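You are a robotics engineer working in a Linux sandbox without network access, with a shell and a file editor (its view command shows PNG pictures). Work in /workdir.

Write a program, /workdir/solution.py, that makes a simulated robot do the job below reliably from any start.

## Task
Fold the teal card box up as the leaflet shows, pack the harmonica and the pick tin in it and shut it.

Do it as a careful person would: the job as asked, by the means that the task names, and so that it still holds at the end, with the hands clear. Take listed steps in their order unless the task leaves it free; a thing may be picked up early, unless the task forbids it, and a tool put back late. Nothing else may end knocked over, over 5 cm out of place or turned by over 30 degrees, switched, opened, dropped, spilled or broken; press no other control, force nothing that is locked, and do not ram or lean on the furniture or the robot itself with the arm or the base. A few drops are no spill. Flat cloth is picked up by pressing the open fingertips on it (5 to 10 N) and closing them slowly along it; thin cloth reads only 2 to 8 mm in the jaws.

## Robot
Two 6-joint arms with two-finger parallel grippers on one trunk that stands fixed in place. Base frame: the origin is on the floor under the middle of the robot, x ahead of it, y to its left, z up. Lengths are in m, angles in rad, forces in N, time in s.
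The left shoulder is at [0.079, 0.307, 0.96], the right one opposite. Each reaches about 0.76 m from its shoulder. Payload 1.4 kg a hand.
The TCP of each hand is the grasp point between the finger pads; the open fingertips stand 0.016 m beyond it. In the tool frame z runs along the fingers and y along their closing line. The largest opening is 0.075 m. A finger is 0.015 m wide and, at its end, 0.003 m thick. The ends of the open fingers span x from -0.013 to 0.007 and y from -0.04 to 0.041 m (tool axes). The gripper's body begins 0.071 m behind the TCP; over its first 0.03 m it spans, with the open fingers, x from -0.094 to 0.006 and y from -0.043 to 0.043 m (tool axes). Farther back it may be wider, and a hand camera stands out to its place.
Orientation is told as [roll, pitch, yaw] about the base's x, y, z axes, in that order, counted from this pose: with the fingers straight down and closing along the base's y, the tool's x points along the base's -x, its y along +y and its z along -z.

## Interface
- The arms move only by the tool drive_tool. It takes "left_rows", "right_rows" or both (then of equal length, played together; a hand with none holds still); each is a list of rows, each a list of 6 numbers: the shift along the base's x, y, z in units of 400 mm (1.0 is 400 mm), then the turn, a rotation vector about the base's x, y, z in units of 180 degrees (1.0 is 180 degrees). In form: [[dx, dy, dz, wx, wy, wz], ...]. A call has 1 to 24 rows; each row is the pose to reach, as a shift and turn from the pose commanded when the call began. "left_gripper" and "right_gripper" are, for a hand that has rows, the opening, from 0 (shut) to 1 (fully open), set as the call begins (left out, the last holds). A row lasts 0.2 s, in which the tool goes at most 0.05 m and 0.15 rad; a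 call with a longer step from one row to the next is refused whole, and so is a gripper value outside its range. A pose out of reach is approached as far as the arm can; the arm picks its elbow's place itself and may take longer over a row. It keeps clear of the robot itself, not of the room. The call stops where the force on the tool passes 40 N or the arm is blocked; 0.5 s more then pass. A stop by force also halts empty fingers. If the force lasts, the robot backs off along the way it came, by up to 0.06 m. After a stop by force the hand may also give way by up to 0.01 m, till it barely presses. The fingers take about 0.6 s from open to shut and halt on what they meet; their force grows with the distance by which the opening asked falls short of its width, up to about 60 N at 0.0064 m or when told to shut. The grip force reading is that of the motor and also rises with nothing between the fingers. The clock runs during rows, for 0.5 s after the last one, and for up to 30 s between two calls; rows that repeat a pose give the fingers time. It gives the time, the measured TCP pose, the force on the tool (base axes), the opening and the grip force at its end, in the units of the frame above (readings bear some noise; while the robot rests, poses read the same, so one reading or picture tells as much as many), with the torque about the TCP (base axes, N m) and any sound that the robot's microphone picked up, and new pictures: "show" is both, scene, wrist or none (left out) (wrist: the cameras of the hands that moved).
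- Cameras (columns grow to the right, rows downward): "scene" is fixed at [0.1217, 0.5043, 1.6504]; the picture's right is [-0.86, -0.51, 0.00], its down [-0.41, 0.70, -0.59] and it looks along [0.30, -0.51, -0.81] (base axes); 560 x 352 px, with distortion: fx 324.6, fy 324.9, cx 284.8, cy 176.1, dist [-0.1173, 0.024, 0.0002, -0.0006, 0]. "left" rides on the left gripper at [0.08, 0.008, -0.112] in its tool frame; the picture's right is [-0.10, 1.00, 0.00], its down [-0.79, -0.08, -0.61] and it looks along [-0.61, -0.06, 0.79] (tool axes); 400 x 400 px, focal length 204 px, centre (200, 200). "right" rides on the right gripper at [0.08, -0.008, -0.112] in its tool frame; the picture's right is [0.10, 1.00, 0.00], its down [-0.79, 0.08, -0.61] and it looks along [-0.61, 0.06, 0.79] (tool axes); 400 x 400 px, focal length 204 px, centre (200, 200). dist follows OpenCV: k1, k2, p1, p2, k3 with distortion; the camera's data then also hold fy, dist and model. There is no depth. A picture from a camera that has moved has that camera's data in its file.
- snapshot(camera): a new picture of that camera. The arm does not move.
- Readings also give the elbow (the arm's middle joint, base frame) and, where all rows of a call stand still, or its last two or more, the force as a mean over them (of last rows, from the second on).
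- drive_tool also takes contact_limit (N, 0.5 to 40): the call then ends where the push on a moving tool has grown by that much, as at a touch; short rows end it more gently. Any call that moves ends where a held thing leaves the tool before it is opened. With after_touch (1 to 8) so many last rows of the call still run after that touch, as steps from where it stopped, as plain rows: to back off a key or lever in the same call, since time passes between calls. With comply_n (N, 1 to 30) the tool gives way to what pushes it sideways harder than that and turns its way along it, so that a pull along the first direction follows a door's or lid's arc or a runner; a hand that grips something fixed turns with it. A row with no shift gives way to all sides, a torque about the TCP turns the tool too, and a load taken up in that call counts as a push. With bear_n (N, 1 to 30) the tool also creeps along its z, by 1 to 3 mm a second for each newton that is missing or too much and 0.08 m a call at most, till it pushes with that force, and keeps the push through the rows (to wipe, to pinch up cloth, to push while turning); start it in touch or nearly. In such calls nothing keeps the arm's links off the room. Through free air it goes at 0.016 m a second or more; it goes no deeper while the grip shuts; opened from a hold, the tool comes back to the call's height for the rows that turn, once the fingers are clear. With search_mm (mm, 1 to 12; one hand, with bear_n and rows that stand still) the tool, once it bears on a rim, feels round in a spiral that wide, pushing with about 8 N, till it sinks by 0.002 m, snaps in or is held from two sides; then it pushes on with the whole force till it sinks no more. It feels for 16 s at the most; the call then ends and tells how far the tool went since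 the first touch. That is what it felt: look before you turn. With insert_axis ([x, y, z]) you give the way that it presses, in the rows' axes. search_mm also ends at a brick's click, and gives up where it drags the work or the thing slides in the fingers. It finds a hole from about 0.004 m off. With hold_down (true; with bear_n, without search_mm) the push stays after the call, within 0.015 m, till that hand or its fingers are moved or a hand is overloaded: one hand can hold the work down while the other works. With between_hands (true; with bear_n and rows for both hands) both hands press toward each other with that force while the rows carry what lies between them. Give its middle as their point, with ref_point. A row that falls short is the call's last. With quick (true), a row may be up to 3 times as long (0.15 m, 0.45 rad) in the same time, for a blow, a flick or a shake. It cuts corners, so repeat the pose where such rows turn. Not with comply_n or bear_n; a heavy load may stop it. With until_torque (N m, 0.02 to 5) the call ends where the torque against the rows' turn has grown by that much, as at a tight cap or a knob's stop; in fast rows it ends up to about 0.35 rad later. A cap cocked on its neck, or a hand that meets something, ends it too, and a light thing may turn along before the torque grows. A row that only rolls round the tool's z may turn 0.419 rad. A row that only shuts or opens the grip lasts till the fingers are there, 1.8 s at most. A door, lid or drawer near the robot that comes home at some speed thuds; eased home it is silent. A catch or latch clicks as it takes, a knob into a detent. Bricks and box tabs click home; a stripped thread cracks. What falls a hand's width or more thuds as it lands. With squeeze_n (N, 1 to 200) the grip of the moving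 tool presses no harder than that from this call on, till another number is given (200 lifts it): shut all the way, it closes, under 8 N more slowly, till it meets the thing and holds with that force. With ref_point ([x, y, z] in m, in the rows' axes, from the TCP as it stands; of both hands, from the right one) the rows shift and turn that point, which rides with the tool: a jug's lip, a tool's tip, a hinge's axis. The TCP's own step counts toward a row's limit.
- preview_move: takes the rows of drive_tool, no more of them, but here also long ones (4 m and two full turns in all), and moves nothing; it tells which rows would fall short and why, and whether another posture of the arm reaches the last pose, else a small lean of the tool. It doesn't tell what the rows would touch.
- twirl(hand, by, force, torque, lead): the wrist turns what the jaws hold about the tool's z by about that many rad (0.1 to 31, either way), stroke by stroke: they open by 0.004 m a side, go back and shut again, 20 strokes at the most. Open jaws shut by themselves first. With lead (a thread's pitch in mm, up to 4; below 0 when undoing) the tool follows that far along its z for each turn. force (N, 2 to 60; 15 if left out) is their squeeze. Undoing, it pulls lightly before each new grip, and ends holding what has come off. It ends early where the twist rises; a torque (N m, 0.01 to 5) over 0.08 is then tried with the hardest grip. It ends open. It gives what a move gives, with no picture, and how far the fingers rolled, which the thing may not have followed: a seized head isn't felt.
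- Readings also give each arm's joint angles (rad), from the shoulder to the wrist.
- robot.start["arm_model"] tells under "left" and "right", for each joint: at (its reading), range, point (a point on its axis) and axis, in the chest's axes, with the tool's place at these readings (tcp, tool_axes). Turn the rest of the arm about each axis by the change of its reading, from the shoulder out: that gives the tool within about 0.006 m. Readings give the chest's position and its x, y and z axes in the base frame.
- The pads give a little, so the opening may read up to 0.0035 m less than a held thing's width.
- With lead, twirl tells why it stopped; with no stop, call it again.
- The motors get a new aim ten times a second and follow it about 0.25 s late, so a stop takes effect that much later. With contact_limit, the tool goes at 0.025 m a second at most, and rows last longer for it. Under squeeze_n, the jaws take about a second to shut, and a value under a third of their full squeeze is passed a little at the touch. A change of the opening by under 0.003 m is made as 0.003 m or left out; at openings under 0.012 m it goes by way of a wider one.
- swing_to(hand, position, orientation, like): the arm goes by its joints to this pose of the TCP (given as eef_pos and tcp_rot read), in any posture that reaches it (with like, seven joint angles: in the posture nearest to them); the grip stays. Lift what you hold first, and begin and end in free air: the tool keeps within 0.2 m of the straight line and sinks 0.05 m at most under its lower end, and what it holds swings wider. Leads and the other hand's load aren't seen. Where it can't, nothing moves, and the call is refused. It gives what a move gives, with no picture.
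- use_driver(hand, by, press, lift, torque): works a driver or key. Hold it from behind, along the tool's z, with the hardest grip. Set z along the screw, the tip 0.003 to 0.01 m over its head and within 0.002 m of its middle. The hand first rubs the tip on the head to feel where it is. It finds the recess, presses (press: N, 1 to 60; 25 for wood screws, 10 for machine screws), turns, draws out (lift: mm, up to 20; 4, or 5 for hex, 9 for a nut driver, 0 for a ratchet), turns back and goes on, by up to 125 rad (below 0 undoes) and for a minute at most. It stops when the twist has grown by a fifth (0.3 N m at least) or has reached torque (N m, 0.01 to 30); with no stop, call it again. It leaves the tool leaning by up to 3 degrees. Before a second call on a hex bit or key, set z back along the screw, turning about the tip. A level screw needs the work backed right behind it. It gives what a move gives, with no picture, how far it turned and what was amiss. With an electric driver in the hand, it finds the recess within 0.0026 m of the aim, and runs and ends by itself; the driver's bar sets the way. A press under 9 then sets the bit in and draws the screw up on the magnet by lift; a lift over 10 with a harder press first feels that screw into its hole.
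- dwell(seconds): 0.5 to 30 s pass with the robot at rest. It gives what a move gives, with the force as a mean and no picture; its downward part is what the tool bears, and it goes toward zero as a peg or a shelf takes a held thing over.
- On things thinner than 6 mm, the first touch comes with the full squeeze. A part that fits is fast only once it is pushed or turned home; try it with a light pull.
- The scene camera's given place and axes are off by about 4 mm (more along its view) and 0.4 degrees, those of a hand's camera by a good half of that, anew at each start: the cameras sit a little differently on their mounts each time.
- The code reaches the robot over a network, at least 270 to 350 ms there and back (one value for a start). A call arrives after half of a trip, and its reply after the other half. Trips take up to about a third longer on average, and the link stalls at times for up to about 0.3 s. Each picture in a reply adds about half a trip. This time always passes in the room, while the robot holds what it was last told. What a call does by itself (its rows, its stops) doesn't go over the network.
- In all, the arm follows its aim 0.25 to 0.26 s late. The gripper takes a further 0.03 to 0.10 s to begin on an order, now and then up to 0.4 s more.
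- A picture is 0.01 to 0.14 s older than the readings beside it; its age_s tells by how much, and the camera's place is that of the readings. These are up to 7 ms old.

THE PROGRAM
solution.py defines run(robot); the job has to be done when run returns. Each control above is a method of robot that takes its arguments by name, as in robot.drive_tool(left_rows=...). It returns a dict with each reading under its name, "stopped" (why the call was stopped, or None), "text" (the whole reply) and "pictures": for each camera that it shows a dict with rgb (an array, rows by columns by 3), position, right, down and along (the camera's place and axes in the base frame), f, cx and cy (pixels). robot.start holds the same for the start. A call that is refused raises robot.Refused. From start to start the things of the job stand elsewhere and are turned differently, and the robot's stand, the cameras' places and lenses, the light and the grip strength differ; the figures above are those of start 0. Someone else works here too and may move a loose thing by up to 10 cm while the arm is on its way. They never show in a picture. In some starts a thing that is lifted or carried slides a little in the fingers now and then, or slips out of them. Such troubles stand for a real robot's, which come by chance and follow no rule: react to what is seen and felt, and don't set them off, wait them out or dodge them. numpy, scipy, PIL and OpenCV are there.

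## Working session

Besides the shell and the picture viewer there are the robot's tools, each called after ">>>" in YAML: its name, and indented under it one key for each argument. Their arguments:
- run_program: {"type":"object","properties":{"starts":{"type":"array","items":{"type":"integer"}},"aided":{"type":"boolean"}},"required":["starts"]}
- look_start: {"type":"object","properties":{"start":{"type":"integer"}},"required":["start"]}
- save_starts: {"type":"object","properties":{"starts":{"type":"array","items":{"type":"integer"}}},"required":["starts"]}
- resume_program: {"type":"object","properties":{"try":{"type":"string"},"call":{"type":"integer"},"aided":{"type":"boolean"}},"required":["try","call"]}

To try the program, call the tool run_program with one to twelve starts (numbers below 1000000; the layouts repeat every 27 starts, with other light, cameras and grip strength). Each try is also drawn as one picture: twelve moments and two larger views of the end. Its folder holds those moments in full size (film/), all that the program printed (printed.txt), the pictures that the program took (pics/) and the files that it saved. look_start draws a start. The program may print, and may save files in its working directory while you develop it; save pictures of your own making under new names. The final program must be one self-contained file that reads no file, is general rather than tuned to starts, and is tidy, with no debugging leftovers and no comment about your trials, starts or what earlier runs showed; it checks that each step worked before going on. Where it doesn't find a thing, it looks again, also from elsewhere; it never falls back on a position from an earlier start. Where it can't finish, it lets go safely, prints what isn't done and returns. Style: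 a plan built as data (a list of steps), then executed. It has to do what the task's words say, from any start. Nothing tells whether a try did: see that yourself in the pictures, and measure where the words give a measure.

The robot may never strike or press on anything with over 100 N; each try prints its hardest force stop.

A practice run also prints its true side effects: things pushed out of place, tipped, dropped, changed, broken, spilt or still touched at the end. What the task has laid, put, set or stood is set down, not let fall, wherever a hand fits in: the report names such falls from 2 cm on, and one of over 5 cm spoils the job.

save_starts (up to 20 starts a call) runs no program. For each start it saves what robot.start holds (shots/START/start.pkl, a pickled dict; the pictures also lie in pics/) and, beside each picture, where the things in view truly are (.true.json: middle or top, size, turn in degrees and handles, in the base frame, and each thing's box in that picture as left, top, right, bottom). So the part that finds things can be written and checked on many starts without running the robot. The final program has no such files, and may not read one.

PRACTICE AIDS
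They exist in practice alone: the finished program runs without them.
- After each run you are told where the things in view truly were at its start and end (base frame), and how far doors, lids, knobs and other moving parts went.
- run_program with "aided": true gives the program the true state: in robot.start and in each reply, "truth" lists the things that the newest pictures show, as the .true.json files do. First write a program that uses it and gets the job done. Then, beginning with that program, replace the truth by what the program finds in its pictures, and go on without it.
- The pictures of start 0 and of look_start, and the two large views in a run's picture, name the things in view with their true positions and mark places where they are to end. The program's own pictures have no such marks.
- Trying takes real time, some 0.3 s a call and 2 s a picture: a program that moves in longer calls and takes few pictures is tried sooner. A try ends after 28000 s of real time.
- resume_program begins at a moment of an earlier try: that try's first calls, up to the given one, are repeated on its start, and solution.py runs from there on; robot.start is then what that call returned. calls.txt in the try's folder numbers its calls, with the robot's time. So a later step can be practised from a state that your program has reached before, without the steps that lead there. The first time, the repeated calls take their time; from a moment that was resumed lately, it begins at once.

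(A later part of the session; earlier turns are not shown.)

```bash
cd /workdir && cat w/vis.py w/world.py w/dev.py
```

```text
from scipy.ndimage import map_coordinates
TABLE=.75; THICK=.0016
def mirror(poly): return [(-x,y) for x,y in poly[::-1]]
def both(half): return half+mirror(half)
SIDE=[(86.5,-53.3),(134,-53.3),(134,53.3),(86.5,53.3)]
FEAR=[(89,-53.3),(89,-111.6),(122.3,-111.6),(132.2,-92),(132.2,-53.3)]
BEAR=[(89,53.3),(131.8,53.3),(131.8,87.4),(122.1,106.5),(89,106.5)]
WING=[(82,108),(90,110),(99.5,117.9),(109.4,130.7),(120.8,151.8),(120.8,184.2),(82,200.2)]
# name: parent, point on the crease, axis, outline in the flat blank (mm)
PANELS={'base':(None,(0,0),(1,0),both([(86.5,-56.5),(86.5,56.7)])),
 'rs':('base',(86.5,0),(0,-1),SIDE),'ls':('base',(-86.5,0),(0,1),mirror(SIDE)),
 'rfe':('rs',(110,-53.3),(-1,0),FEAR),'lfe':('ls',(-110,-53.3),(-1,0),mirror(FEAR)),
 'rbe':('rs',(110,53.3),(1,0),BEAR),'lbe':('ls',(-110,53.3),(1,0),mirror(BEAR)),
 'fw':('base',(0,-56.5),(-1,0),both([(87,-103.8),(87,-56.5)])),
 'wt':('fw',(0,-103.8),(-1,0),both([(84.5,-110.5),(84.5,-103.8)])),
 'iw':('wt',(0,-110.5),(-1,0),both([(81.5,-155.5),(84.4,-110.5)])),
 'bw':('base',(0,56.7),(1,0),both([(87,56.7),(87,103.6)])),
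 'l':('bw',(0,103.6),(1,0),both([(83,103.6),(83,206.8)])),
 'lf':('l',(0,206.8),(1,0),both([(77.3,206.8),(65.6,245.2)])),
 'rlw':('l',(82,155),(0,-1),WING),'llw':('l',(-82,155),(0,1),mirror(WING))}
NAMES=list(PANELS); IDX={n:i for i,n in enumerate(NAMES)}
def _samples():
    pts,out,own=[],[],[]; planes=[]
    for i,n in enumerate(NAMES):
        poly=A(PANELS[n][3],float)*1e-3; hs=[]
        for a,b in zip(poly,np.roll(poly,-1,0)):
            L=np.linalg.norm(b-a); nr=A([b[1]-a[1],a[0]-b[0]])/L; hs.append([*nr,nr@a])
            k=max(1,int(L/.004))
            for t in (np.arange(k)+1)/(k+1):
                q=a+(b-a)*t
                if n=='iw' and nr[1]<-.99: q=A([q[0],-.1574 if .032<abs(q[0])<.064 else -.1544])
                pts.append([*q,0]); out.append([*nr,0]); own.append(i)
        planes.append(A(hs))
    return A(pts),A(out),A(own),planes
EDGE,OUT,OWN,HALF=_samples()
def frames(v):
    """v: x,y,z,rx,ry,yaw, then the crease angles -> each panel's rotation and shift."""
    R=np.zeros((len(NAMES),3,3)); t=np.zeros((len(NAMES),3))
    R[0]=rv([0,0,v[5]])@rv([v[3],v[4],0]); t[0]=v[:3]
    for i,n in enumerate(NAMES[1:],1):
        par,c,ax,_=PANELS[n]; k=IDX[par]; c=A([c[0],c[1],0])*1e-3; r=rv([ax[0]*v[5+i],ax[1]*v[5+i],0])
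        R[i]=R[k]@r; t[i]=t[k]+R[k]@(c-r@c)
    return R,t
def boxvec(x,y,yaw,**ang):
    v=np.zeros(5+len(NAMES)); v[:6]=x,y,TABLE+THICK/2,0,0,np.radians(yaw)
    for n,a in ang.items(): v[5+IDX[n]]=np.radians(a)
    return v
def cast(R,t,o,d):
    """Distances along rays d from o to each panel (inf where missed)."""
    D=np.full((len(d),len(NAMES)),np.inf)
    for i in range(len(NAMES)):
        oo=(o-t[i])@R[i]; dd=d@R[i]; s=-oo[2]/np.where(abs(dd[:,2])<1e-9,1e-9,dd[:,2])
        q=oo[:2]+dd[:,:2]*s[:,None]
        hit=(s>0)&(q@HALF[i][:,:2].T<HALF[i][:,2]+3e-4).all(1); D[hit,i]=s[hit]
    return D
def teal(rgb):
    f=rgb.astype('f4'); return ((f[...,1]+f[...,2])/2-f[...,0])/(f.sum(-1)/3+20)
def cuboid(x,y,z): return A([(a,b,c) for a in x for b in y for c in z],float)*1e-3
def hand_hulls(w):
    w=w*500; H=[]
    for m in (1,-1):
        tip=cuboid((-10,6),(m*w,m*(w+3)),(16,)); mid=cuboid((-24,6),(m*w,m*(w+9)),(-15,)); hi=cuboid((-45,6),(m*w,m*(w+21)),(-48,)); top=cuboid((-85,6),(m*w,m*(w+23)),(-71,))
        H+=[np.r_[tip,mid],np.r_[mid,hi],np.r_[hi,top],cuboid((-85,6),(0,m*(w+23)),(-71,-80))]
    H+=[cuboid((-90,6),(-41,41),(-71,-100)),cuboid((-75,-12),(-31,31),(-105,-250))]
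    return H
CAMERA=[cuboid((68,92),(-20,20),(-124,-100)),np.r_[cuboid((70,78),(-12,12),(-118,-110)),cuboid((-14,-12),(-5,5),(-140,-130))]]
def fill_hull(mask,p,P,pos,R):
    c=(P-pos)@R; near=.01
    if (c[:,2]<near).all(): return
    if (c[:,2]<near).any():
        a,b=c[c[:,2]>=near],c[c[:,2]<near]
        s=(a[:,None,2:]-near)/(a[:,None,2:]-b[None,:,2:]); c=np.r_[a,(a[:,None]+(b[None]-a[:,None])*s).reshape(-1,3)]
    uv=np.clip(project(p,c,np.zeros(3),np.eye(3)),-8000,8000)
    cv2.fillConvexPoly(mask,cv2.convexHull(np.round(uv).astype(np.int32)),1)
def sample(img,uv): return map_coordinates(img,[uv[...,1]-.5,uv[...,0]-.5],order=1,cval=np.nan)
class View:
    def __init__(s,name,pic,o):
        s.name=name; s.pic=pic; s.o=o; s.pos=A(pic['position'],float); s.R=camR(pic)
        s.teal=cv2.GaussianBlur(teal(pic['rgb']),(0,0),.6)
        s.lum=cv2.GaussianBlur(np.log(pic['rgb'][...,1:].astype('f4').mean(-1)+8),(0,0),.6)
        s.mask=np.zeros(s.teal.shape,'u1')
        for h in ('left','right'):
            p,R=A(o[h+'_eef_pos']),rpy2R(o[h+'_tcp_rot']); m=np.zeros_like(s.mask)
            for H in hand_hulls(o[h+'_width'])+(CAMERA if h!=name else []): fill_hull(m,pic,H@R.T+p,s.pos,s.R)
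            if h!=name:
                for a,b,r in ((p+R@[-.044,0,-.24],A(o[h+'_elbow']),.045),(A(o[h+'_elbow']),A([.07,.3 if h=='left' else -.3,.93]),.05)):
                    fill_hull(m,pic,np.r_[a+cuboid(*[(-r*1e3,r*1e3)]*3),b+cuboid(*[(-r*1e3,r*1e3)]*3)],s.pos,s.R)
            k=9 if h==name else 5 if name=='scene' else 19
            s.mask|=cv2.dilate(m,np.ones((k,k),'u1'))
        s.mask=s.mask.astype('f4')
    def proj(s,P,cam=None): return project(s.pic,P,*(cam or (s.pos,s.R)))
def outline(v,view,cam):
    """The visible edge samples: index, face offset, picture point, picture normal, and what lies behind (-1: no card)."""
    R,t=frames(v); pos,C=cam; Ro=R[OWN]
    P=np.einsum('nij,nj->ni',Ro,EDGE)+t[OWN]; N=np.einsum('nij,nj->ni',Ro,OUT); Z=Ro[:,:,2]
    d=P-pos; dist=np.linalg.norm(d,axis=1); d/=dist[:,None]; cs=(d*Z).sum(1)
    side=-np.sign(cs)*THICK/2; P=P+Z*side[:,None]
    uv=view.proj(P,cam); tg=view.proj(P+np.cross(Z,N)*1e-3,cam)-uv; n=np.c_[tg[:,1],-tg[:,0]]; ln=np.linalg.norm(n,axis=1)+1e-9; n/=ln[:,None]
    n*=np.sign(((view.proj(P+N*1e-3,cam)-uv)*n).sum(1))[:,None]
    h,w=view.teal.shape
    ok=(d@C[:,2]>.3)&(uv>3).all(1)&(uv<(w-3,h-3)).all(1)&(abs(cs)>.12)
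    k=np.flatnonzero(ok); k=k[sample(view.mask,uv[k])==0]
    T=np.cross(Z[k],N[k]); e=np.cross(T,d[k]); e/=np.linalg.norm(e,axis=1)[:,None]+1e-9; e*=np.sign((e*N[k]).sum(1))[:,None]
    px=1/view.pic['f']
    D=cast(R,t,pos,d[k]-e*px); D[np.arange(len(k)),OWN[k]]=np.inf
    seen=D.min(1)>dist[k]-.0015
    D=np.minimum(cast(R,t,pos,d[k]+e*px*3),cast(R,t,pos,d[k]+e*px*1.5)); D[np.arange(len(k)),OWN[k]]=np.inf
    behind=np.where(np.isfinite(D.min(1)),D.argmin(1),-1); gap=D.min(1)-dist[k]
    flat=(behind>=0)&(abs((R[behind][:,:,2]*Z[k]).sum(1))>.93)&(gap<.012)
    keep=seen&~flat&~((behind>=0)&(gap<-.012)); k=k[keep]
    return k,side[k],uv[k],n[k],behind[keep]
def match(view,uv,n,behind,reach,inner=True):
    """Offsets along the normals to the best edge in the picture, and weights."""
    s=np.arange(-reach-1,reach+1.01,.25); q=uv[:,None]+n[:,None]*s[:,None]
    bad=~(sample(view.mask,q)==0); sil=behind<0
    T=sample(view.teal,q); T[bad]=np.nan; L=sample(view.lum,q)
    g=np.where(sil[:,None],(T[:,:-8]-T[:,8:])/.3*(T[:,:-8]>.15),abs(L[:,:-8]-L[:,8:])/.25*(np.minimum(T[:,:-8],T[:,8:])>.08)*inner)
    g=np.nan_to_num(g); s=s[4:-4]
    k=(g*np.exp(-.5*(s/(1.2*reach))**2)).argmax(1); best=g[np.arange(len(k)),k]
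    w=np.clip((best-.3)/.4,0,1)*(k>0)*(k<len(s)-1)*np.where(sil,1,.5)
    return s[k],w
def shift_search(view,uv,n,behind,reach):
    sil=behind<0; uv,n=uv[sil],n[sil]
    if len(uv)<20: return np.zeros(2)
    T=cv2.GaussianBlur(np.clip(view.teal/.35,0,1),(0,0),2); T[view.mask>0]=np.nan
    g=np.arange(-reach,reach+1,2.); S=np.stack(np.meshgrid(g,g),-1).reshape(-1,1,2)
    sc=np.nan_to_num(sample(T,uv[::2]+S-5*n[::2])-sample(T,uv[::2]+S+5*n[::2])).sum(1)
    return S[(sc*(1-.1*(np.linalg.norm(S[:,0],axis=1)/reach)**2)).argmax(),0]
def fit(views,state,x,sigma,reaches,pre=0,inner=True,deps=None):
    """Robust edge fit. state(x,i) gives the box vector and view i's camera; sigma is x's prior spread about its start."""
    x=A(x,float); x0=x.copy(); sigma=A(sigma,float)
    for it,reach in enumerate(reaches):
        M=[]
        for i,view in enumerate(views):
            v,cam=state(x,i); k,side,uv,n,behind=outline(v,view,cam)
            sh=shift_search(view,uv,n,behind,pre) if pre and it==0 else np.zeros(2)
            s,w=match(view,uv+sh,n,behind,reach,inner); L=EDGE[k]+np.outer(side,[0,0,1])
            def res(x,i=i,view=view,k=k,L=L,n=n,to=uv+sh+n*s[:,None]):
                v,cam=state(x,i); R,t=frames(v)
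                return ((view.proj(np.einsum('nij,nj->ni',R[OWN[k]],L)+t[OWN[k]],cam)-to)*n).sum(1)
            r=res(x); J=np.zeros((len(k),len(x)))
            for j in (range(len(x)) if deps is None else deps[i]):
                e=np.zeros(len(x)); e[j]=1e-5; J[:,j]=(res(x+e)-r)/1e-5
            M.append((r,J,w,k,behind))
        r,J,w=[np.concatenate([m[j] for m in M]) for j in range(3)]; dx=np.zeros(len(x)); ww=w
        for c in np.geomspace(reach+pre*(it==0),max(.6,reach/5),7):
            ww=w/(1+((r+J@dx)/c)**2)/max(1.5,c)**2; H=J.T@(J*ww[:,None])+np.diag(sigma**-2)
            dx=-np.linalg.solve(H,J.T@(ww*r)+(x-x0)/sigma**2)
        x=x+dx
    good=[(m[2]>0)&(abs(m[0]+m[1]@dx)<1.3) for m in M]
    return x,H,[(m[3],g,m[4]) for m,g in zip(M,good)]
def nudge(view,d,cam=None):
    """The camera turned by d[3:] about the fingertips and shifted by d[:3]."""
    pos,R=cam or (view.pos,view.R); c=pos+R[:,2]*.14*(view.name!='scene'); r=rv(d[3:])
    return c+r@(pos-c)+d[:3],r@R
def draw(view,v,cam=None,sc=2,good=None):
    cam=cam or (view.pos,view.R); im=cv2.resize(view.pic['rgb'][...,::-1],None,fx=sc,fy=sc,interpolation=cv2.INTER_CUBIC)
    k,side,uv,n,behind=outline(v,view,cam); s,w=match(view,uv,n,behind,3)
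    cv2.drawContours(im,[(c*sc).astype(np.int32) for c in cv2.findContours(view.mask.astype('u1'),cv2.RETR_LIST,cv2.CHAIN_APPROX_SIMPLE)[0]],-1,(255,0,0),1)
    for q,b,g in zip(uv,behind,(w>0)&(abs(s)<1.3)): cv2.circle(im,tuple(int(a) for a in q*sc),1,((0,255,255) if b<0 else (255,255,255)) if g else (0,0,255),-1)
    return im if view.name=='scene' else im[::-1,::-1].copy()
def mont(ims,cols,f='/workdir/w/m.png'):
    H=max(i.shape[0] for i in ims); W=max(i.shape[1] for i in ims)
    ims=[cv2.copyMakeBorder(i,0,H-i.shape[0],0,W-i.shape[1],0) for i in ims]
    while len(ims)%cols: ims.append(ims[0]*0)
    cv2.imwrite(f,np.vstack([np.hstack(ims[i:i+cols]) for i in range(0,len(ims),cols)]))
HANDS=('left','right'); SGN={'left':-1,'right':1}; OTHER={'left':'right','right':'left'}
JOINTS=[0,1,3,4,5,6]; Q0=A([0,.3,1.6,1.2,1.57,0])
TIP=A([-.002,0,.016]); STIFF=A([80,75,75,10.5,10.3,10.3]); Z3=np.zeros(3)
class Arm(Kin):
    def __init__(s,m,chest):
        super().__init__(m,chest); s.off=np.zeros(6); s.mount=np.zeros(3); s.q=Q0.copy(); s.cmd=None; s.aim=None
    def fix(s,q,off):
        p0,Q=s.fk(q); p1,R=s.fk(q+off); r=R@Q.T; return r,p1-r@p0
    def solve(s,p,R,q=None):
        for q0 in ([] if q is None else [q])+[Q0]:
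            q,e=s.ik(p,R,q0)
            if e<3e-4: break
        return q,e
def tool(h,lean=0,to=0,roll=0):
    """Orientation in the box frame. roll: about the vertical from camera-toward-robot; lean: degrees off vertical, the wrist toward azimuth `to` (0: -Y, 90: the hand's own side)."""
    m=SGN[h]; R=Rz(roll*m)@frame([0,0,-1],[0,-1,0]); d=Rz(to*m)@[0,-1,0]
    return rv(np.cross([0,0,1],d)*np.radians(lean))@R
class World(Bot):
    def __init__(s,robot):
        s.r=robot; s.o=robot.start; s.log=[]; s.f=open('log.txt','w'); s.n=0
    def begin(s):
        o=s.o; s.arm={h:Arm(o['arm_model'][h],A(o['chest position'])) for h in HANDS}
        s.cmd={h:s.pose(h) for h in HANDS}; s.aim=dict(s.cmd); s.box=None
    def dump(s,name):
        d={k:v for k,v in s.__dict__.items() if k not in('r','f','log','o','arm')}; d['arm']={h:a.__dict__ for h,a in s.arm.items()}
        pickle.dump(d,open(f'state_{s.n}.pkl','wb')); s.say(f'== {name} done at call {s.n}')
    def load(s,f):
        d=pickle.load(open(f,'rb')); arms=d.pop('arm'); s.__dict__.update(d); s.arm={}
        for h in arms: s.arm[h]=Arm.__new__(Arm); s.arm[h].__dict__.update(arms[h])
    def joints(s,h,o=None): return A((o or s.o)[h+'_joint angles'])[JOINTS]
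    def true(s,h):
        p,R=s.pose(h); r,t=s.arm[h].fix(s.joints(h),s.arm[h].off); return r@p+t,r@R
    def cam(s,view,off=None,mount=None):
        if view.name=='scene': return nudge(view,s.scene_fix)
        a=s.arm[view.name]; r,t=a.fix(s.joints(view.name,view.o),a.off if off is None else off)
        return r@(view.pos+rpy2R(view.o[view.name+'_tcp_rot'])@(a.mount if mount is None else mount))+t,r@view.R
    def view(s,c):
        o=s.snap(c); V=View(c,o['pictures'][c],s.o); V.truth=o.get('truth'); s.log[-1][1]['box']=s.box; return V
    def B(s,x,y,z): return A([*s.box[:2],TABLE])+rv([0,0,s.box[5]])@A([x,y,z])*1e-3
    def inbox(s,P): return (P-A([*s.box[:2],TABLE]))@rv([0,0,s.box[5]])*1e3
    def at(s,P,R,t=TIP,F=Z3):
        Rb=rv([0,0,s.box[5]]); R=Rb@R; return s.B(*P)-R@t,R,Rb@A(F,float)
    def tip(s,h,t=TIP): p,R=s.true(h); return s.inbox(p+R@t)
    def toread(s,h,poses,quiet=False):
        a=s.arm[h]; q=s.joints(h)+a.off; out=[]
        for p,R,*F in poses:
            q,e=a.solve(p,R,q); lead=-a.off
            for _ in range(12):
                if abs(q[5]+lead[5])<a.rng[5,1]-.04: break
                Q=R@rv([0,0,-.04*np.sign(q[5]*(a.ax[5]@a.R[:,2]))]); p,R=p+(R-Q)@TIP,Q; q,e=a.solve(p,R,q)
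            if F and np.any(F[0]): lead=lead+a.fk(q,True)[2].T@np.r_[F[0],np.cross(R@TIP,F[0])]/STIFF
            if not quiet and len(out)%4==0 and (e>3e-4 or (q+lead<a.rng[:,0]).any() or (q+lead>a.rng[:,1]).any()): s.say('  !! reach',h,np.round(s.inbox(p)),f'{e*1e3:.1f}',np.round(q+lead,2))
            r,t=a.fix(q,lead); out.append((r@p+t,r@R))
        return out
    def take(s,o,what=''):
        s.o=o; s.n+=1; s.log.append((what,o,dict(s.cmd)))
        extra=[l for l in o['text'].split('\n') if not l.startswith(('left_','right_','chest','time:')) and 'joints allow' not in l and not l.startswith('stops so far')]
        m=f"#{s.n} "
        for h in HANDS:
            if h in what:
                p,R=s.pose(h); Rb=rv([0,0,s.box[5]]); f=lambda v:','.join(f'{a:.0f}' for a in v)
                m+=f"{h[0]} {f(s.tip(h))} e {f((p-s.cmd[h][0])@Rb*1e3)} F {f(A(o[h+'_wrist_force'])@Rb)} w{o[h+'_width']*1e3:.1f} "
        s.say(m,*extra); return o
    def jump(s,h,pose):
        o=s.swing(h,*s.toread(h,[pose])[0])
        if o: s.aim[h]=pose
        return o
    def move(s,paths,grip={},step=.03,hold=0,t=TIP,**k):
        """paths: hand -> list of true TCP poses; the fingertips go straight between them."""
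        n=max(map(len,paths.values())); out={h:[] for h in paths}; last=dict(s.aim); full=lambda v:(*v,Z3)[:3]
        for i in range(n):
            seg={h:(full(last[h]),full(v[min(i,len(v)-1)])) for h,v in paths.items()}
            m=max(max(1,int(np.ceil(max((np.linalg.norm(b[0]-a[0])+np.linalg.norm(b[2]-a[2])*.004)/step,(np.linalg.norm(lg(b[1]@a[1].T))+np.linalg.norm(b[2]-a[2])*.02)/.13)))) for a,b in seg.values())
            for h,(a,b) in seg.items():
                w=lg(b[1]@a[1].T); pa,pb=a[0]+a[1]@t,b[0]+b[1]@t
                for j in range(1,m+1): R=rv(w*j/m)@a[1]; out[h].append((pa+(pb-pa)*j/m-R@t,R,a[2]+(b[2]-a[2])*j/m))
                last[h]=b
        s.aim=last
        return s.rows({h:s.toread(h,v+[v[-1]]*hold) for h,v in out.items()},grip,**k)
    def path(s,h,pts,R,t=TIP,g=None,**k):
        """pts: (x,y,z[,fx,fy,fz][,R])"""
        P=[]
        for p in pts:
            if np.ndim(p[-1])==2: R=p[-1]; p=p[:-1]
            P.append(s.at(p[:3],R,t,p[3:] if len(p)>3 else Z3))
        return s.move({h:P},{} if g is None else {h:g},t=t,**k)
    def grip(s,h,g,hold=3,**k): return s.move({h:[s.aim[h]]},{h:g},hold=hold,**k)
    def calibrate(s):
        views=[]; c=s.box[:2]
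        for h in HANDS:
            m=SGN[h]; s.grip(h,0,0); s.jump(OTHER[h],(A([.3,.36*m,.95]),R0))
            for roll,lean,to,d in ((0,15,40,(-40,-20,110)),(60,25,70,(0,-50,90)),(-50,20,20,(-50,-10,90)),(110,25,60,(0,-50,80)),(30,30,90,(-40,-60,120)),(60,8,40,(-40,-70,80))):
                R=Rz(-90)@tool(h,lean,to,roll)
                if s.jump(h,(A([c[0]+d[0]*1e-3,c[1]+m*d[1]*1e-3,TABLE+d[2]*1e-3]),R)): views.append(s.view(h))
        s.jump('right',(A([.3,-.36,.95]),R0)); sc=s.view('scene')
        box=s.box.copy(); M=[]
        for V in views+[sc]:
            x,H,g=fit([V],lambda x,i:(box,nudge(V,x)),np.zeros(6),[.012]*3+[.06]*3,(14,10,6,3,2),pre=36)
            if g[0][1].sum()>60 and g[0][1].mean()>.7:
                M.append((V,nudge(V,x),np.linalg.cholesky(np.linalg.inv(np.linalg.inv(H*4)+np.diag([.0015*(V.name!='scene')+1e-4]*3+[.005*(V.name!='scene')+1e-4]*3)**2)).T))
        def res(x):
            r=rv([0,0,x[2]]); out=[x/A([.02,.02,.05]+([.025]*6+[.0025]*3)*2+[.003]*3+[.005]*3)]
            for V,(pos,R),W in M:
                pos=r@(pos-box[:3])+box[:3]+[x[0],x[1],0]; R=r@R; k=3+9*HANDS.index(V.name) if V.name!='scene' else 21
                p2,R2=nudge(V,x[21:]) if V.name=='scene' else s.cam(V,x[k:k+6],x[k+6:k+9]); L=.14*(V.name!='scene')
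                out.append(W@np.r_[p2+R2[:,2]*L-pos-R[:,2]*L,lg(R2@R.T)])
            return np.concatenate(out)
        x=least_squares(res,np.zeros(27),x_scale=.01,loss='soft_l1',f_scale=2).x
        s.box[[0,1,5]]+=x[:3]; s.scene_fix=x[21:]
        for h,k in zip(HANDS,(3,12)):
            a=s.arm[h]; a.off,a.mount=x[k:k+6],x[k+6:k+9]; s.say(h,np.round(np.degrees(a.off),2),np.round(a.mount*1e3,1))
            r,t=a.fix(s.joints(h),a.off); s.aim[h]=(r@s.cmd[h][0]+t,r@s.cmd[h][1])
        s.say('calibrated',len(M),s.box[:2],np.degrees(s.box[5]))
    def truth(s,cams=HANDS,use=True):
        T={}
        for c in cams:
            V=s.view(c); T.update({t['name']:t for t in V.truth})
        d={''.join(w[0] for w in n.split()[3:]):t['now'] for n,t in T.items() if 'now' in t and 'teal' in n}
        b=T.get('teal card box')
        s.log[-1][1]['alltruth']=T
        s.say('   T',' '.join(f'{k}={v:.0f}' for k,v in d.items() if abs(v)>1),b and (b['centre'],b['yaw'],b['tilt']))
        if use:
            for k,v in d.items(): s.box[5+IDX[k]]=np.radians(v)
            if b: s.box[:2]=b['centre'][:2]; s.box[5]=np.radians(b['yaw'])
        return d
    def push(s,h,P,t=TIP,tol=1.5,n=4,gain=.8,along=None,cap=10,**k):
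        """Bring the fingertip to P (box mm) against a load by pushing harder."""
        for _ in range(n):
            e=A(P,float)-s.tip(h,t)
            if along is not None: e=unit(along)*max(0,e@unit(along))
            if np.linalg.norm(e)<tol: break
            p,R,F=(*s.aim[h],Z3)[:3]; J=s.arm[h].fk(s.joints(h),True)[2][:3]; e=rv([0,0,s.box[5]])@e*1e-3; C=J@(J/STIFF).T
            F=F+gain*(np.linalg.solve(C,e) if along is None else e*(e@e)/(e@C@e))
            s.move({h:[(p,R,F*min(1,cap/np.linalg.norm(F)))]},**k)
        return P-s.tip(h,t)
NEAR=False
from scipy.spatial import ConvexHull
_HC={}
def hand_geo(w):
    k=round(w*1e3)
    if k not in _HC:
        H=hand_hulls(k*1e-3)+CAMERA; P=[]; E=[]
        for h in H:
            c=ConvexHull(h); E.append(c.equations)
            for tri in c.simplices:
                for a,b in ((0,1),(1,2),(0,2)): P.append(np.linspace(h[tri[a]],h[tri[b]],7))
        _HC[k]=(np.unique(np.round(np.concatenate(P),4),axis=0),E)
    return _HC[k]
def hull_dist(P,pose,w):
    L=(P-pose[0])@pose[1]; D=A([(L@e[:,:3].T+e[:,3]).max(1) for e in hand_geo(w)[1]]); i,j=np.unravel_index(D.argmin(),D.shape); return D[i,j],L[j],j
def clearance(a,wa,b,wb):
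    d1,l1,_=hull_dist(hand_geo(wa)[0]@a[1].T+a[0],b,wb); d2,l2,_=hull_dist(hand_geo(wb)[0]@b[1].T+b[0],a,wa); return min(d1,d2),(l1 if d1<d2 else l2)
_move=World.move
def move(s,paths,grip={},**k):
    W={h:(grip[h]*.075 if h in grip else s.o[h+'_width']) for h in HANDS}; n=max(map(len,paths.values())); worst=(1,None); low=(1,None)
    for i in range(n):
        P={h:(paths[h][min(i,len(paths[h])-1)] if h in paths else s.aim[h]) for h in HANDS}
        C={h:s.toread(h,[P[h]],True)[0] for h in HANDS}
        c=clearance(C['left'],W['left'],C['right'],W['right']); worst=min(worst,(c[0],i,np.round(c[1]*1e3)),key=lambda v:v[0])
        for h in paths:
            G=hand_geo(W[h])[0]; G=G[G[:,2]<0]; low=min(low,((G@P[h][1].T+P[h][0])[:,2].min()-TABLE,h,i),key=lambda v:v[0])
    Rf,tf=frames(s.box); E=np.einsum('nij,nj->ni',Rf[OWN],EDGE)+tf[OWN]; k_=np.flatnonzero(E[:,2]>TABLE+.01)
    for h,v in paths.items():
        hits={}
        for i,P in enumerate(v):
            for n in set(OWN[k_]):
                d,l,j=hull_dist(E[k_][OWN[k_]==n],P,W[h])
                if d<.004 and l[2]<-.008 and d<hits.get(NAMES[n],(1,))[0]: hits[NAMES[n]]=(d,i,np.round(l*1e3).astype(int).tolist())
            c,wr=P[0]+P[1]@[.08,0,-.112],P[0]+P[1]@[-.044,0,-.24]
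            if c[0]<.19 or wr[0]<.2: s.say('  !! body',h,i,np.round(c,2),np.round(wr,2))
        if hits: NEAR and s.say('  !! near',h[0],*[f'{n}:{d*1e3:.0f}@{i}{l}'.replace(' ','') for n,(d,i,l) in hits.items()])
    if worst[0]<.028: s.say(f'  !! hands {worst[0]*1e3:.0f}',*worst[1:])
    if low[0]<.004: s.say(f'  !! table {low[0]*1e3:.0f}',*low[1:])
    return _move(s,paths,grip,**k)
World.move=move
```

```bash
cd /workdir && cat w/steps.py; cat w/exp.py; cat w/mk.sh w/L w/ik.py w/mont.py
```

```text
def cs(a): return np.cos(np.radians(a)),np.sin(np.radians(a))
def hold(w,o,X,Y,F=15,lean=25,to=80,roll=0):
    Rh=tool(o,lean,to,roll); up(w,o); w.path(o,[(X,Y,80),(X,Y,15),(X,Y,0),(X,Y,0,0,0,-F)],Rh,g=0)
def up(w,h,z=80):
    p,R=w.aim[h][:2]; d=z*1e-3+TABLE-(p+R@TIP)[2]
    if d>0: w.move({h:[(p,R),(p+[0,0,d],R)]})
def lift_side(w,h,N=13,lean=8):
    m=SGN[h]; hold(w,OTHER[h],-m*15,0,17)
    O=lambda out:Ry(m*out)@tool(h)
    R=O(lean); t=A([-.002,-m*.019,.016]); up(w,h)
    def arc(a,r,N,F,R): c,s=cs(a); return m*(86.5+r*c),0,r*s,-m*(N*c+F*s),0,F*c-N*s,R
    def show(): w.say('     tip',np.round(w.tip(h,t),1),'rot',np.round(np.degrees(lg(rv([0,0,-w.box[5]])@w.true(h)[1]@tool(h).T)),1))
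    w.path(h,[(m*148,0,70),(m*146,0,0),(m*146,0,0,0,0,-7)],R,t,g=.5,step=.025)
    w.path(h,[(m*132,0,0,-m*N,0,-7)],R,t,step=.012); show()
    w.path(h,[arc(a,45,N,F,R) for a,F in ((5,3),(15,4.5),(28,5.5))],R,t,step=.025); show()
    for F in (7,8.5,10):
        if w.tip(h,t)[2]>19: break
        w.path(h,[arc(28,45,N,F,R)],R,t); show()
    w.truth([h])
    w.path(h,[arc(25,47,0,0,R),(m*150,0,35)],R,t); w.truth([h])
    R=O(25)
    w.path(h,[(m*148,0,0),(m*146,0,0,0,0,-3),(m*130,0,0,-m*4,0,-2)],R,t,step=.015); show()
    w.path(h,[arc(15,44,4,2.5,R),arc(30,44,2,2.5,O(35)),arc(50,43,0,2.5,O(40))],R,t,step=.02); show(); w.truth([h])
    if w.box[5+IDX[h[0]+'s']]<.5: return
    R=O(40)
    w.path(h,[arc(a,r,0,2.5,R) for a,r in ((70,41),(90,39),(110,38),(128,38))],R,t); w.truth([h])
    w.push(h,arc(128,38,0,0,R)[:3],t,along=(-m,0,-1)); w.grip(h,.5,hold=12); w.truth([h])
    w.path(h,[arc(100,40,0,0,R),arc(70,42,0,0,R),(m*130,0,45)],R,t); w.truth([h])
def overfold(w,h):
    m=SGN[h]; hold(w,OTHER[h],-m*25,0); R=tool(h,35,90,0); up(w,h)
    def arc(a,r,F): c,s=cs(a); return m*(86.5+r*c),0,r*s+2,-m*F*s,0,F*c
    w.path(h,[(m*130,0,80),arc(45,45,0)]+[arc(a,38,2) for a in (70,90,110,130)]+[arc(145,37,5),arc(150,37,9)],R,g=0,step=.025,hold=15); w.truth([h])
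    w.path(h,[arc(a,38,0) for a in (140,110,80,65)]+[(m*115,0,80)],R); w.truth([h])
def earpose(h,e,psi,turn=None,r=36,z=22):
    m=SGN[h]; c,s=cs(psi); turn=psi if turn is None else turn
    lean=np.interp(turn,(20,60),(0,20)) if e<0 else np.interp(turn,(100,150),(24,0))
    return m*(86.5-r*s),e*(53.3+r*c),z,Rz(m*e*turn)@Rx(e*lean)@tool(h,0,0,0 if e>0 else 180)
def ear(w,h,e):
    a=ang(w,h[0]+('fe' if e<0 else 'be')); first=max(a,22) if e<0 else a; end=149 if e<0 else 150; up(w,h)
    w.path(h,[earpose(h,e,a,first,z=75),earpose(h,e,a,first)],None,g=.6)
    w.path(h,[earpose(h,e,first)],None,g=.07,hold=2); w.truth([h])
    w.path(h,[earpose(h,e,v) for v in np.linspace(first,90,4)[1:]],None); w.truth([h])
    w.path(h,[earpose(h,e,v) for v in np.linspace(90,end,4)[1:]],None); w.truth([h])
    w.grip(h,0,12); w.truth([h])
    w.path(h,[earpose(h,e,v) for v in np.linspace(end,92,4)[1:]],None,g=.15); w.path(h,[earpose(h,e,92,z=75)],None,g=.4); w.truth([h])
def tilt_box(w,o,Y=15):
    m=SGN[o]; a=np.degrees(w.box[5+IDX[o[0]+'s']]); O=lambda a:tool(o,90-a,90,0)
    def on(a,r,dz=0): c,s=cs(a); return m*(86.5+r*c),Y,r*s+dz,O(a)
    up(w,o); w.path(o,[on(a,90),on(a,16)],None,g=.4); w.grip(o,0,5)
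    w.path(o,[on(a-10,16,15),on(a-32,16,35)],None,step=.015); w.truth(use=False)
    def back():
        w.path(o,[on(a-20,16,15),on(a-5,16,4)],None,step=.015); w.grip(o,.4,3); w.path(o,[on(a,90)],None)
    return back
def front_up(w,h):
    o=OTHER[h]; m=SGN[h]; R=tool(h,52,90,15); t=A([-.002,-m*.011,.016]); up(w,h); w.path(h,[(m*125,-125,80)],R,t,g=.3)
    back=tilt_box(w,o)
    w.path(h,[(m*120,-125,8),(m*62,-125,8)],R,t); back(); w.truth()
    hold(w,o,0,-20,17); w.truth()
    def arc(a,r,F): c,s=cs(a); return m*62,-56.5-r*c,r*s,0,F*s,F*c
    w.path(h,[arc(a,68,3) for a in (20,40,60,78)],R,t,step=.02,hold=10); w.truth()
    w.path(h,[arc(60,68,0),arc(35,75,0)],R,t); w.truth()
def ang(w,n): return np.degrees(w.box[5+IDX[n]])
def both_sides(w,Y=-8,lean=-8):
    def on(h,r):
        a=ang(w,h[0]+'s'); c,s=cs(a); return w.at((SGN[h]*(86.5+r*c),Y,r*s),Ry(SGN[h]*(90-a))@Rx(lean)@tool(h))
    for h in HANDS: up(w,h)
    w.move({h:[on(h,85),on(h,14)] for h in HANDS},{h:.4 for h in HANDS})
    w.move({h:[w.aim[h]] for h in HANDS},{h:0 for h in HANDS},hold=4)
    G=dict(w.aim)
    def pitched(h,a,Yc,dz):
        c=w.B(0,Yc,0); r=rv(rv([0,0,w.box[5]])[:,0]*np.radians(a)); return r@(G[h][0]-c)+c+[0,0,dz*1e-3],r@G[h][1]
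    def release():
        w.move({h:[w.aim[h]] for h in HANDS},{h:.4 for h in HANDS},hold=3); w.move({h:[on(h,85)] for h in HANDS})
    return pitched,release
def pitch_front(w):
    pitched,release=both_sides(w)
    w.move({h:[pitched(h,a,-56.5,5) for a in (5,15,25,35,45,52)] for h in HANDS},hold=3); w.truth(use=False)
    w.move({h:[pitched(h,a,-56.5,dz) for a,dz in ((35,5),(15,5),(0,4),(0,0))] for h in HANDS}); release(); w.truth()
def roll_front(w,h='right'):
    o=OTHER[h]; m=SGN[h]; X=m*12; R=tool(h,42,88,90); t=TIP
    up(w,h); w.path(h,[(m*60,-150,90)],R,t,g=0); hold(w,o,-m*15,18,18,24,100,58)
    def arc(a,r,F,dz=0): c,s=cs(a); return X,-56.5-r*c,r*s+dz,0,F*s,F*c
    w.path(h,[(X,-168,70),(X,-166,16)],R,t)
    w.path(h,[arc(a,r,F) for a,r,F in ((14,98,2),(30,92,3),(50,86,2),(70,88,1),(80,90,1))],R,t,step=.025); w.truth()
    g=.72; t=A([-.002,-m*g*.0375,.016]); w.path(h,[arc(78,92,0)],R,t,g=g); w.truth()
def roll_over(w,h='right'):
    o=OTHER[h]; m=SGN[h]; X=m*12; R=Rx(24)@tool(h,30,90,90); g=.72; t=A([-.002,-m*g*.0375,.016])
    def show(): w.say('     tip',np.round(w.tip(h,t))); w.truth([h])
    w.path(h,[(X,-85,78)],R,t); show()
    for seq in (((-60,80),(-42,82)),((-28,81),),((-20,73),),((-15,62),),((-14,50),)):
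        w.path(h,[(X,*v) for v in seq],R,t,step=.01,hold=3); show()
    up(w,o,70); w.path(o,[(-m*130,30,110)],tool(o,30,90,0)); w.truth()
    w.dump('half')
    for seq in (((-17,40),),((-22,30),),((-30,20),)):
        w.path(h,[(X,*v) for v in seq],R,t,step=.01,hold=3); show()
def pitch_back(w,lean=53,end=66,slide=45):
    def on(h,z): return w.at((SGN[h]*86.5,25,z),Rx(lean)@tool(h))
    for h in HANDS: up(w,h,90)
    w.move({h:[on(h,90),on(h,20)] for h in HANDS},{h:.4 for h in HANDS})
    w.move({h:[w.aim[h]] for h in HANDS},{h:0 for h in HANDS},hold=4)
    G=dict(w.aim); Rb=rv([0,0,w.box[5]])
    def pitched(h,a,dz,dy):
        c=w.B(0,56.7,0); r=rv(-Rb[:,0]*np.radians(a)); return r@(G[h][0]-c)+c+Rb@A([0,dy,dz])*1e-3,r@G[h][1]
    w.move({h:[pitched(h,end*f,5,-slide*min(1,f*1.5)) for f in (.1,.25,.4,.55,.7,.85,1)] for h in HANDS},hold=10); w.truth(HANDS+('scene',),use=False)
    w.move({h:[pitched(h,a,dz,dy) for a,dz,dy in ((50,5,-slide),(30,5,-slide),(15,5,-slide*.8),(0,4,-slide*.5),(0,0,-slide*.5))] for h in HANDS})
    w.box[:2]+=Rb[:2,1]*-slide*.5e-3
    w.move({h:[w.aim[h]] for h in HANDS},{h:.4 for h in HANDS},hold=3); w.move({h:[on(h,90)] for h in HANDS}); w.truth(HANDS+('scene',))
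def anchor(w,o,X=54,F=6,lean=44):
    m=SGN[o]; R=tool(o,lean,90,90); up(w,o,90)
    w.path(o,[(m*X,-53.2,90),(m*X,-53.2,26)],R,g=.45); w.grip(o,0,4); w.path(o,[(m*X,-53.2,26,0,0,-F)],R)
def unanchor(w,o):
    p,R=w.aim[o][:2]; w.move({o:[(p,R)]}); w.grip(o,.45,3); up(w,o,90)
def lidpt(m,a,r,v=0,psi=0,n=0):
    c,s=cs(a); cw,sw=cs(psi); n=n+v*sw; return A([m*(82+v*cw),56.7+r*c-n*s,r*s+n*c])
def raise_lid(w,h):
    m=SGN[h]; a0=ang(w,'bw'); g=.8; T=lambda g:A([-.002,-m*g*.0375,.016]); t=T(g); up(w,h,110)
    def hook(a,F,d=18,dy=0):
        P=lidpt(m,a,132,27); c,s=cs(a); return (P[0],P[1]+dy,P[2]-d,0,-F*s,F*c,tool(h,np.interp(a,(30,80),(38,25)),90,90))
    w.path(h,[hook(a0,0,-45,14),hook(a0,0,18,14)],None,t,g=g); w.truth([h])
    w.path(h,[hook(a,np.interp(a,(45,75),(3,2))) for a in np.linspace(a0+5,90,5)],None,t,step=.02); w.truth([h])
    for g in (.55,.3,.1): w.path(h,[hook(90,1.5)],None,T(g),g=g)
    w.truth([h])
def wingpose(h,psi,a=89,dz=0,lean=25):
    m=SGN[h]; P=lidpt(m,a,114+dz,29,psi); return (*P,0,-1,0,Rz(-m*psi)@tool(h,lean,90,90))
def wing(w,h,end=154):
    w.path(h,[wingpose(h,0)],None,g=.07); 
    for seq in ((25,50,70,90,110,130),(end,)):
        w.path(h,[wingpose(h,v) for v in seq],None); w.truth([h])
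    w.grip(h,0,12); w.truth([h])
    w.path(h,[wingpose(h,v) for v in np.linspace(end,88,4)[1:]],None,g=.12); w.truth([h])
    w.path(h,[wingpose(h,88,80)],None,g=.3); w.path(h,[wingpose(h,88,65,10),wingpose(h,88,65,60)],None,g=.5); w.truth([h])
def carry(w,o,x,y,yaw):
    p,R=w.aim[o][:2]; c=A([*w.box[:2],TABLE]); r=rv([0,0,np.radians(yaw)-w.box[5]]); p2=r@(p-c)+[x,y,TABLE]
    w.move({o:[(p,R),(p+[0,0,.003],R),(p2+[0,0,.003],r@R),(p2,r@R,A([0,0,-6.]))]},step=.02); w.box[[0,1,5]]=x,y,np.radians(yaw)
def flap(w,h,end=115,X=30):
    m=SGN[h]; a0=ang(w,'bw'); g=.8; T=lambda g:A([-.002,-m*g*.0375,.016]); t=T(g); up(w,h,170)
    def hook(a,F,d=22,dy=0):
        P=lidpt(m,a,188); c,s=cs(a); return (m*X,P[1]+dy,P[2]-d,0,-F*s,F*c,Rx(np.interp(a,(45,80),(10,0)))@tool(h,35,90,90))
    w.path(h,[hook(a0,0,-30,16),hook(a0,0,22,16)],None,t,g=g); w.truth([h])
    w.path(h,[hook(a,1) for a in np.linspace(a0+5,86,4)],None,t,step=.02); w.truth([h])
    for g in (.55,.3,0): w.path(h,[hook(86,1)],None,T(g),g=g)
    def pose(a,phi,f=16):
        c,s=cs(phi); P=lidpt(m,a,150+f*c,n=f*s); return (m*X,P[1],P[2],Rx(a-90+phi)@tool(h,35,90,90))
    w.path(h,[pose(np.interp(p,(0,80),(86,55)),p) for p in np.linspace(0,end,6)],None,hold=6); w.truth([h])
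    w.path(h,[pose(48,p) for p in (90,60)],None); w.grip(h,.3); w.truth([h])
    w.path(h,[pose(48,60,70)],None); w.truth([h])
def side_anchor(w,o,lean=52,Y=-32):
    m=SGN[o]; R=Rx(lean)@tool(o); up(w,o,90)
    w.path(o,[(m*86.5,Y,90),(m*86.5,Y,26)],R,g=.4); w.grip(o,0,4)
def shut(w):
    h,o='left','right'; O=lambda a:Rz(-90)@tool(h,a,90,0); a0=ang(w,'bw'); X=10
    T=lambda g:A([-.002,-(g*.0375+.003),.016]); t=T(0)
    def back(a,F,n=0):
        P=lidpt(1,a,118,n=-n); c,s=cs(a); return (X,P[1],P[2],0,-F*s,F*c,O(np.interp(a,(45,90),(48,25))))
    def over(b,F,u=70):
        c,s=cs(b); return (X,56.7-u*c+s,47.3+u*s+c,0,-F*s,-F*c,O(np.interp(b,(25,60),(30,20))))
    up(w,h,190); w.path(h,[(X,230,190,O(40)),(X,230,90,O(48)),back(a0,0,15)],None,t,g=0); w.truth([h])
    w.path(h,[back(a,1.5) for a in np.linspace(a0+5,90,4)],None,t,step=.02); w.truth([h])
    w.dump('upright')
    for b in (75,60,50,42):
        w.path(h,[over(b,4)],None,t,step=.015); w.truth([h]); w.say('   tip',np.round(w.tip(h,t)))
    w.dump('over')
def pinch_flap(w,h,X=0):
    a=ang(w,'bw'); R=Rz(-90)@tool(h,90-a,90,0); T=lambda g:A([-.002,g*.0375,.016])
    def P(r,n,F=0): p=lidpt(1,a,r,n=n); c,s=cs(a); return (X,p[1],p[2],0,-F*c,-F*s)
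    g=.4; up(w,h,200); w.path(h,[(X,200,200),P(195,-3)],R,T(g),g=g); w.truth([h])
    w.path(h,[P(150,-3,6),P(122,-3,4)],R,T(g),step=.015); w.truth([h])
    w.path(h,[P(116,-1,0)],R,T(0),g=0,hold=20); w.truth([h])
    w.path(h,[P(116,-3,0)],R,T(.65),g=.65,hold=2); w.truth([h]); w.path(h,[P(185,-3)],R,T(.65)); w.truth([h])
def shut(w):
    h,o='left','right'; O=lambda a:Rz(-90)@tool(h,a,90,0); a0=ang(w,'bw'); X=0
    t=A([-.002,-.003,.016])
    def back(a,F,n=0):
        P=lidpt(1,a,138,n=-n); c,s=cs(a); return (X,P[1],P[2],0,-F*s,F*c,O(np.interp(a,(45,90),(48,25))))
    def over(b,F,V,u=90):
        c,s=cs(b); return (X,56.7-u*c+s,47.3+u*s+c,0,-F,-V,O(np.interp(b,(25,60),(10,20))))
    w.path(h,[back(a0,0,25)[:2]+(130,O(48)),back(a0,0,15)],None,t,g=0); w.truth([h])
    w.path(h,[back(a,1.5) for a in np.linspace(a0+5,90,4)],None,t,step=.02); w.truth([h])
    for b,F,V in ((75,3,2),(65,2,4)):
        w.path(h,[over(b,F,V)],None,t,step=.015); w.truth([h]); w.say('   tip',np.round(w.tip(h,t)))
    w.dump('over')
    p,R=w.aim[o][:2]; w.move({o:[(p,R)]}); w.grip(o,.3); w.truth([h]); w.move({o:[(p-R[:,2]*.1,R)]}); w.truth()
    for b,F,V in ((55,1,5),(45,0,5),(32,0,4),(20,0,4),(10,0,4),(0,0,5),(0,0,10)):
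        w.path(h,[over(b,F,V)],None,t,step=.015); w.truth(); w.say('   tip',np.round(w.tip(h,t)))
    w.dump('down')
    w.grip(h,0,20); w.path(h,[over(0,0,0),over(30,0,0),(X,0,160,O(10))],None,t,step=.01); w.truth()
def run(robot):
    w=World(robot); w.load('/workdir/runs/046_start3/state_333.pkl')
    pinch_flap(w,'left'); w.dump('pinched')
    shut(w); w.truth(['right','scene'])
    w.save()
#!/bin/bash
cd /workdir; cat w/lib.py w/vis.py w/world.py w/dev.py w/steps.py w/exp.py > solution.py
#!/bin/bash
d=$(ls -d /workdir/runs/* | sort | tail -1); [ -n "$1" ] && d=$(ls -d /workdir/runs/$1*|head -1); echo $d; grep -v ' snap ' $d/log.txt | cut -c1-200 | tail -n ${2:-200}; grep -A20 Traceback $d/printed.txt | tail -8
import sys; sys.path.insert(0,'/workdir'); 
exec(''.join(open(f'/workdir/w/{n}.py').read() for n in ('lib','vis','world','dev','steps')))
st=pickle.load(open('/workdir/shots/3/start.pkl','rb'))
ARM={h:Arm(st['arm_model'][h],A(st['chest position'])) for h in HANDS}
def chk(h,P,R,bx=.39,t=TIP,yaw=-90):
    Rb=Rz(yaw); R=Rb@R; p=A([bx,0,TABLE])+Rb@A(P)*1e-3-R@t; q,e=ARM[h].solve(p,R); r=ARM[h].rng
    return f"e={e*1e3:.1f} q={np.round(q,2)} margin={np.minimum(q-r[:,0],r[:,1]-q).min():.2f} cam={np.round(p+R@[.08,0,-.112],2)} wrist={np.round(p+R@[-.044,0,-.24],2)}"
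import cv2,glob,sys,numpy as np,os
# mont.py run cols scale pattern...
run=glob.glob(f'/workdir/runs/{int(sys.argv[1]):03d}_*')[0]; cols=int(sys.argv[2]); sc=float(sys.argv[3])
fs=[f for p in sys.argv[4:] for f in sorted(glob.glob(f'{run}/pics/{p}.png'))]
ims=[]
for f in fs:
    im=cv2.imread(f)
    if 'scene' not in f: im=im[::-1,::-1]
    im=cv2.resize(im,None,fx=sc,fy=sc,interpolation=cv2.INTER_CUBIC if sc>1 else cv2.INTER_AREA)
    cv2.putText(im,os.path.basename(f)[:-4],(3,14),0,.5,(0,255,255),1); ims.append(im)
H=max(i.shape[0] for i in ims); W=max(i.shape[1] for i in ims)
ims=[cv2.copyMakeBorder(i,0,H-i.shape[0],0,W-i.shape[1],0) for i in ims]
while len(ims)%cols: ims.append(ims[0]*0)
cv2.imwrite('/workdir/w/m.png',np.vstack([np.hstack(ims[i:i+cols]) for i in range(0,len(ims),cols)]))
```

View /workdir/start0/pics/000_scene.png

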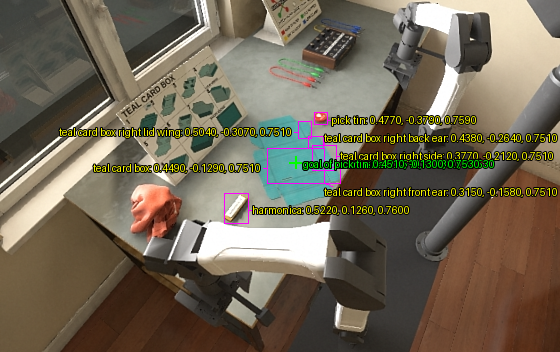

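```bash
cd /workdir && ls runs/047_start3 runs/047_start3/film; ls start0; cat shots/3/pics/*scene.true.json | head -120; tail -30 runs/040_start3/solution.py
```

```text
runs/047_start3:
calls.txt
film
film.png
log.pkl
log.txt
pics
printed.txt
solution.py
state_343.pkl
state_351.pkl

runs/047_start3/film:
00_515s.png
01_515s.png
02_543s.png
03_543s.png
04_543s.png
05_543s.png
06_572s.png
07_572s.png
08_572s.png
09_572s.png
10_581s.png
11_581s.png
pics
{"time_s": 0.0, "things": [{"name": "teal card box", "centre": [0.485, -0.059, 0.751], "size": [0.173, 0.113, 0.003], "yaw": -90.0, "tilt": 0, "foot_top_z": [0.75, 0.753], "box": [285, 192, 330, 245]}, {"name": "harmonica", "centre": [0.492, 0.273, 0.76], "size": [0.1, 0.027, 0.02], "yaw": 141.0, "tilt": 0, "foot_top_z": [0.75, 0.77], "box": [259, 138, 285, 150]}, {"name": "teal card box inside", "top": [0.487, -0.059, 0.753], "size": [0.146, 0.076], "yaw": -90.0}, {"name": "pick tin", "centre": [0.522, -0.254, 0.759], "size": [0.05, 0.05, 0.019], "yaw": -83.0, "tilt": 0, "foot_top_z": [0.75, 0.769], "box": [333, 253, 346, 266]}, {"name": "teal card box right front ear", "centre": [0.402, -0.168, 0.751], "handles": [[0.379, -0.164, 0.751]], "moves": "turns", "axis": [0.01, 1.0, 0.0], "pivot": [0.431, -0.169, 0.751], "now": -0.0, "shut_open": [90.0, 0.0], "box": [291, 246, 310, 259]}, {"name": "red plug", "centre": [0.612, -0.483, 0.757], "size": [0.014, 0.014, 0.073], "yaw": 90.0, "tilt": 90, "foot_top_z": [0.75, 0.764], "box": [379, 298, 396, 308]}, {"name": "red plug", "centre": [0.612, -0.441, 0.757], "size": [0.014, 0.014, 0.073], "yaw": 90.0, "tilt": 90, "foot_top_z": [0.75, 0.764], "box": [373, 287, 390, 298]}, {"name": "green plug", "centre": [0.612, -0.524, 0.757], "size": [0.014, 0.014, 0.073], "yaw": 90.0, "tilt":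 90, "foot_top_z": [0.75, 0.764], "box": [384, 307, 401, 318]}, {"name": "green plug", "centre": [0.612, -0.566, 0.757], "size": [0.014, 0.014, 0.073], "yaw": 90.0, "tilt": 90, "foot_top_z": [0.75, 0.764], "box": [389, 317, 406, 328]}]}def roll_over(w,h='right'):
    o=OTHER[h]; m=SGN[h]; X=m*12; R=Rx(24)@tool(h,30,90,90); g=.72; t=A([-.002,-m*g*.0375,.016])
    def show(): w.say('     tip',np.round(w.tip(h,t))); w.truth([h])
    w.path(h,[(X,-85,78)],R,t); show()
    for seq in (((-60,80),(-42,82)),((-28,81),),((-20,73),),((-15,62),),((-14,50),)):
        w.path(h,[(X,*v) for v in seq],R,t,step=.01,hold=3); show()
    up(w,o,70); w.path(o,[(-m*130,30,110)],tool(o,30,90,0)); w.truth()
    w.dump('half')
    for seq in (((-17,40),),((-22,30),),((-30,20),)):
        w.path(h,[(X,*v) for v in seq],R,t,step=.01,hold=3); show()
def run(robot):
    w=World(robot); w.load('/workdir/runs/037_start3/state_194.pkl')
    h='right'; o='left'; m=1; g=.72; T=lambda g:A([-.002,-m*g*.0375,.016]); t=T(g)
    def show(t): w.truth([h]); w.say('     tip',np.round(w.tip(h,T(w.o[h+'_width']/.075))))
    R=tool(h,22,90,90); X=12
    Ro=tool(o,35,90,0); w.path(o,[(-130,-30,110)],Ro)
    for g,Y,z,F in ((.66,-16,45,7),(.6,-18,30,8),(.5,-22,22,8),(.42,-27,17,7),(.28,-37,12,5),(.18,-43,12,3)):
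        t=T(g); w.path(h,[(X,Y,z,0,0,-F)],R,t,g=g,hold=3); show(t)
    w.dump('pinch')
    w.path(o,[(-75,-53,70),(-62,-53,50)],Ro,g=0); show(t)
    for F in (10,20):
        w.path(o,[(-62,-53,48,0,0,-F)],Ro,hold=2); show(t)
    for g in (.13,0):
        t=T(g); w.path(h,[(X,-53+g*37.5,12)],R,t,g=g,hold=4); show(t)
    w.dump('pinch')
    w.path(o,[(-62,-53,48,0,0,-28)],Ro,hold=2); show(t)
    w.grip(h,.3); show(T(.3))
    w.grip(h,.8);up(w,h,90); show(T(.3)); up(w,o); w.truth()
    w.dump('front')
    w.save()
```

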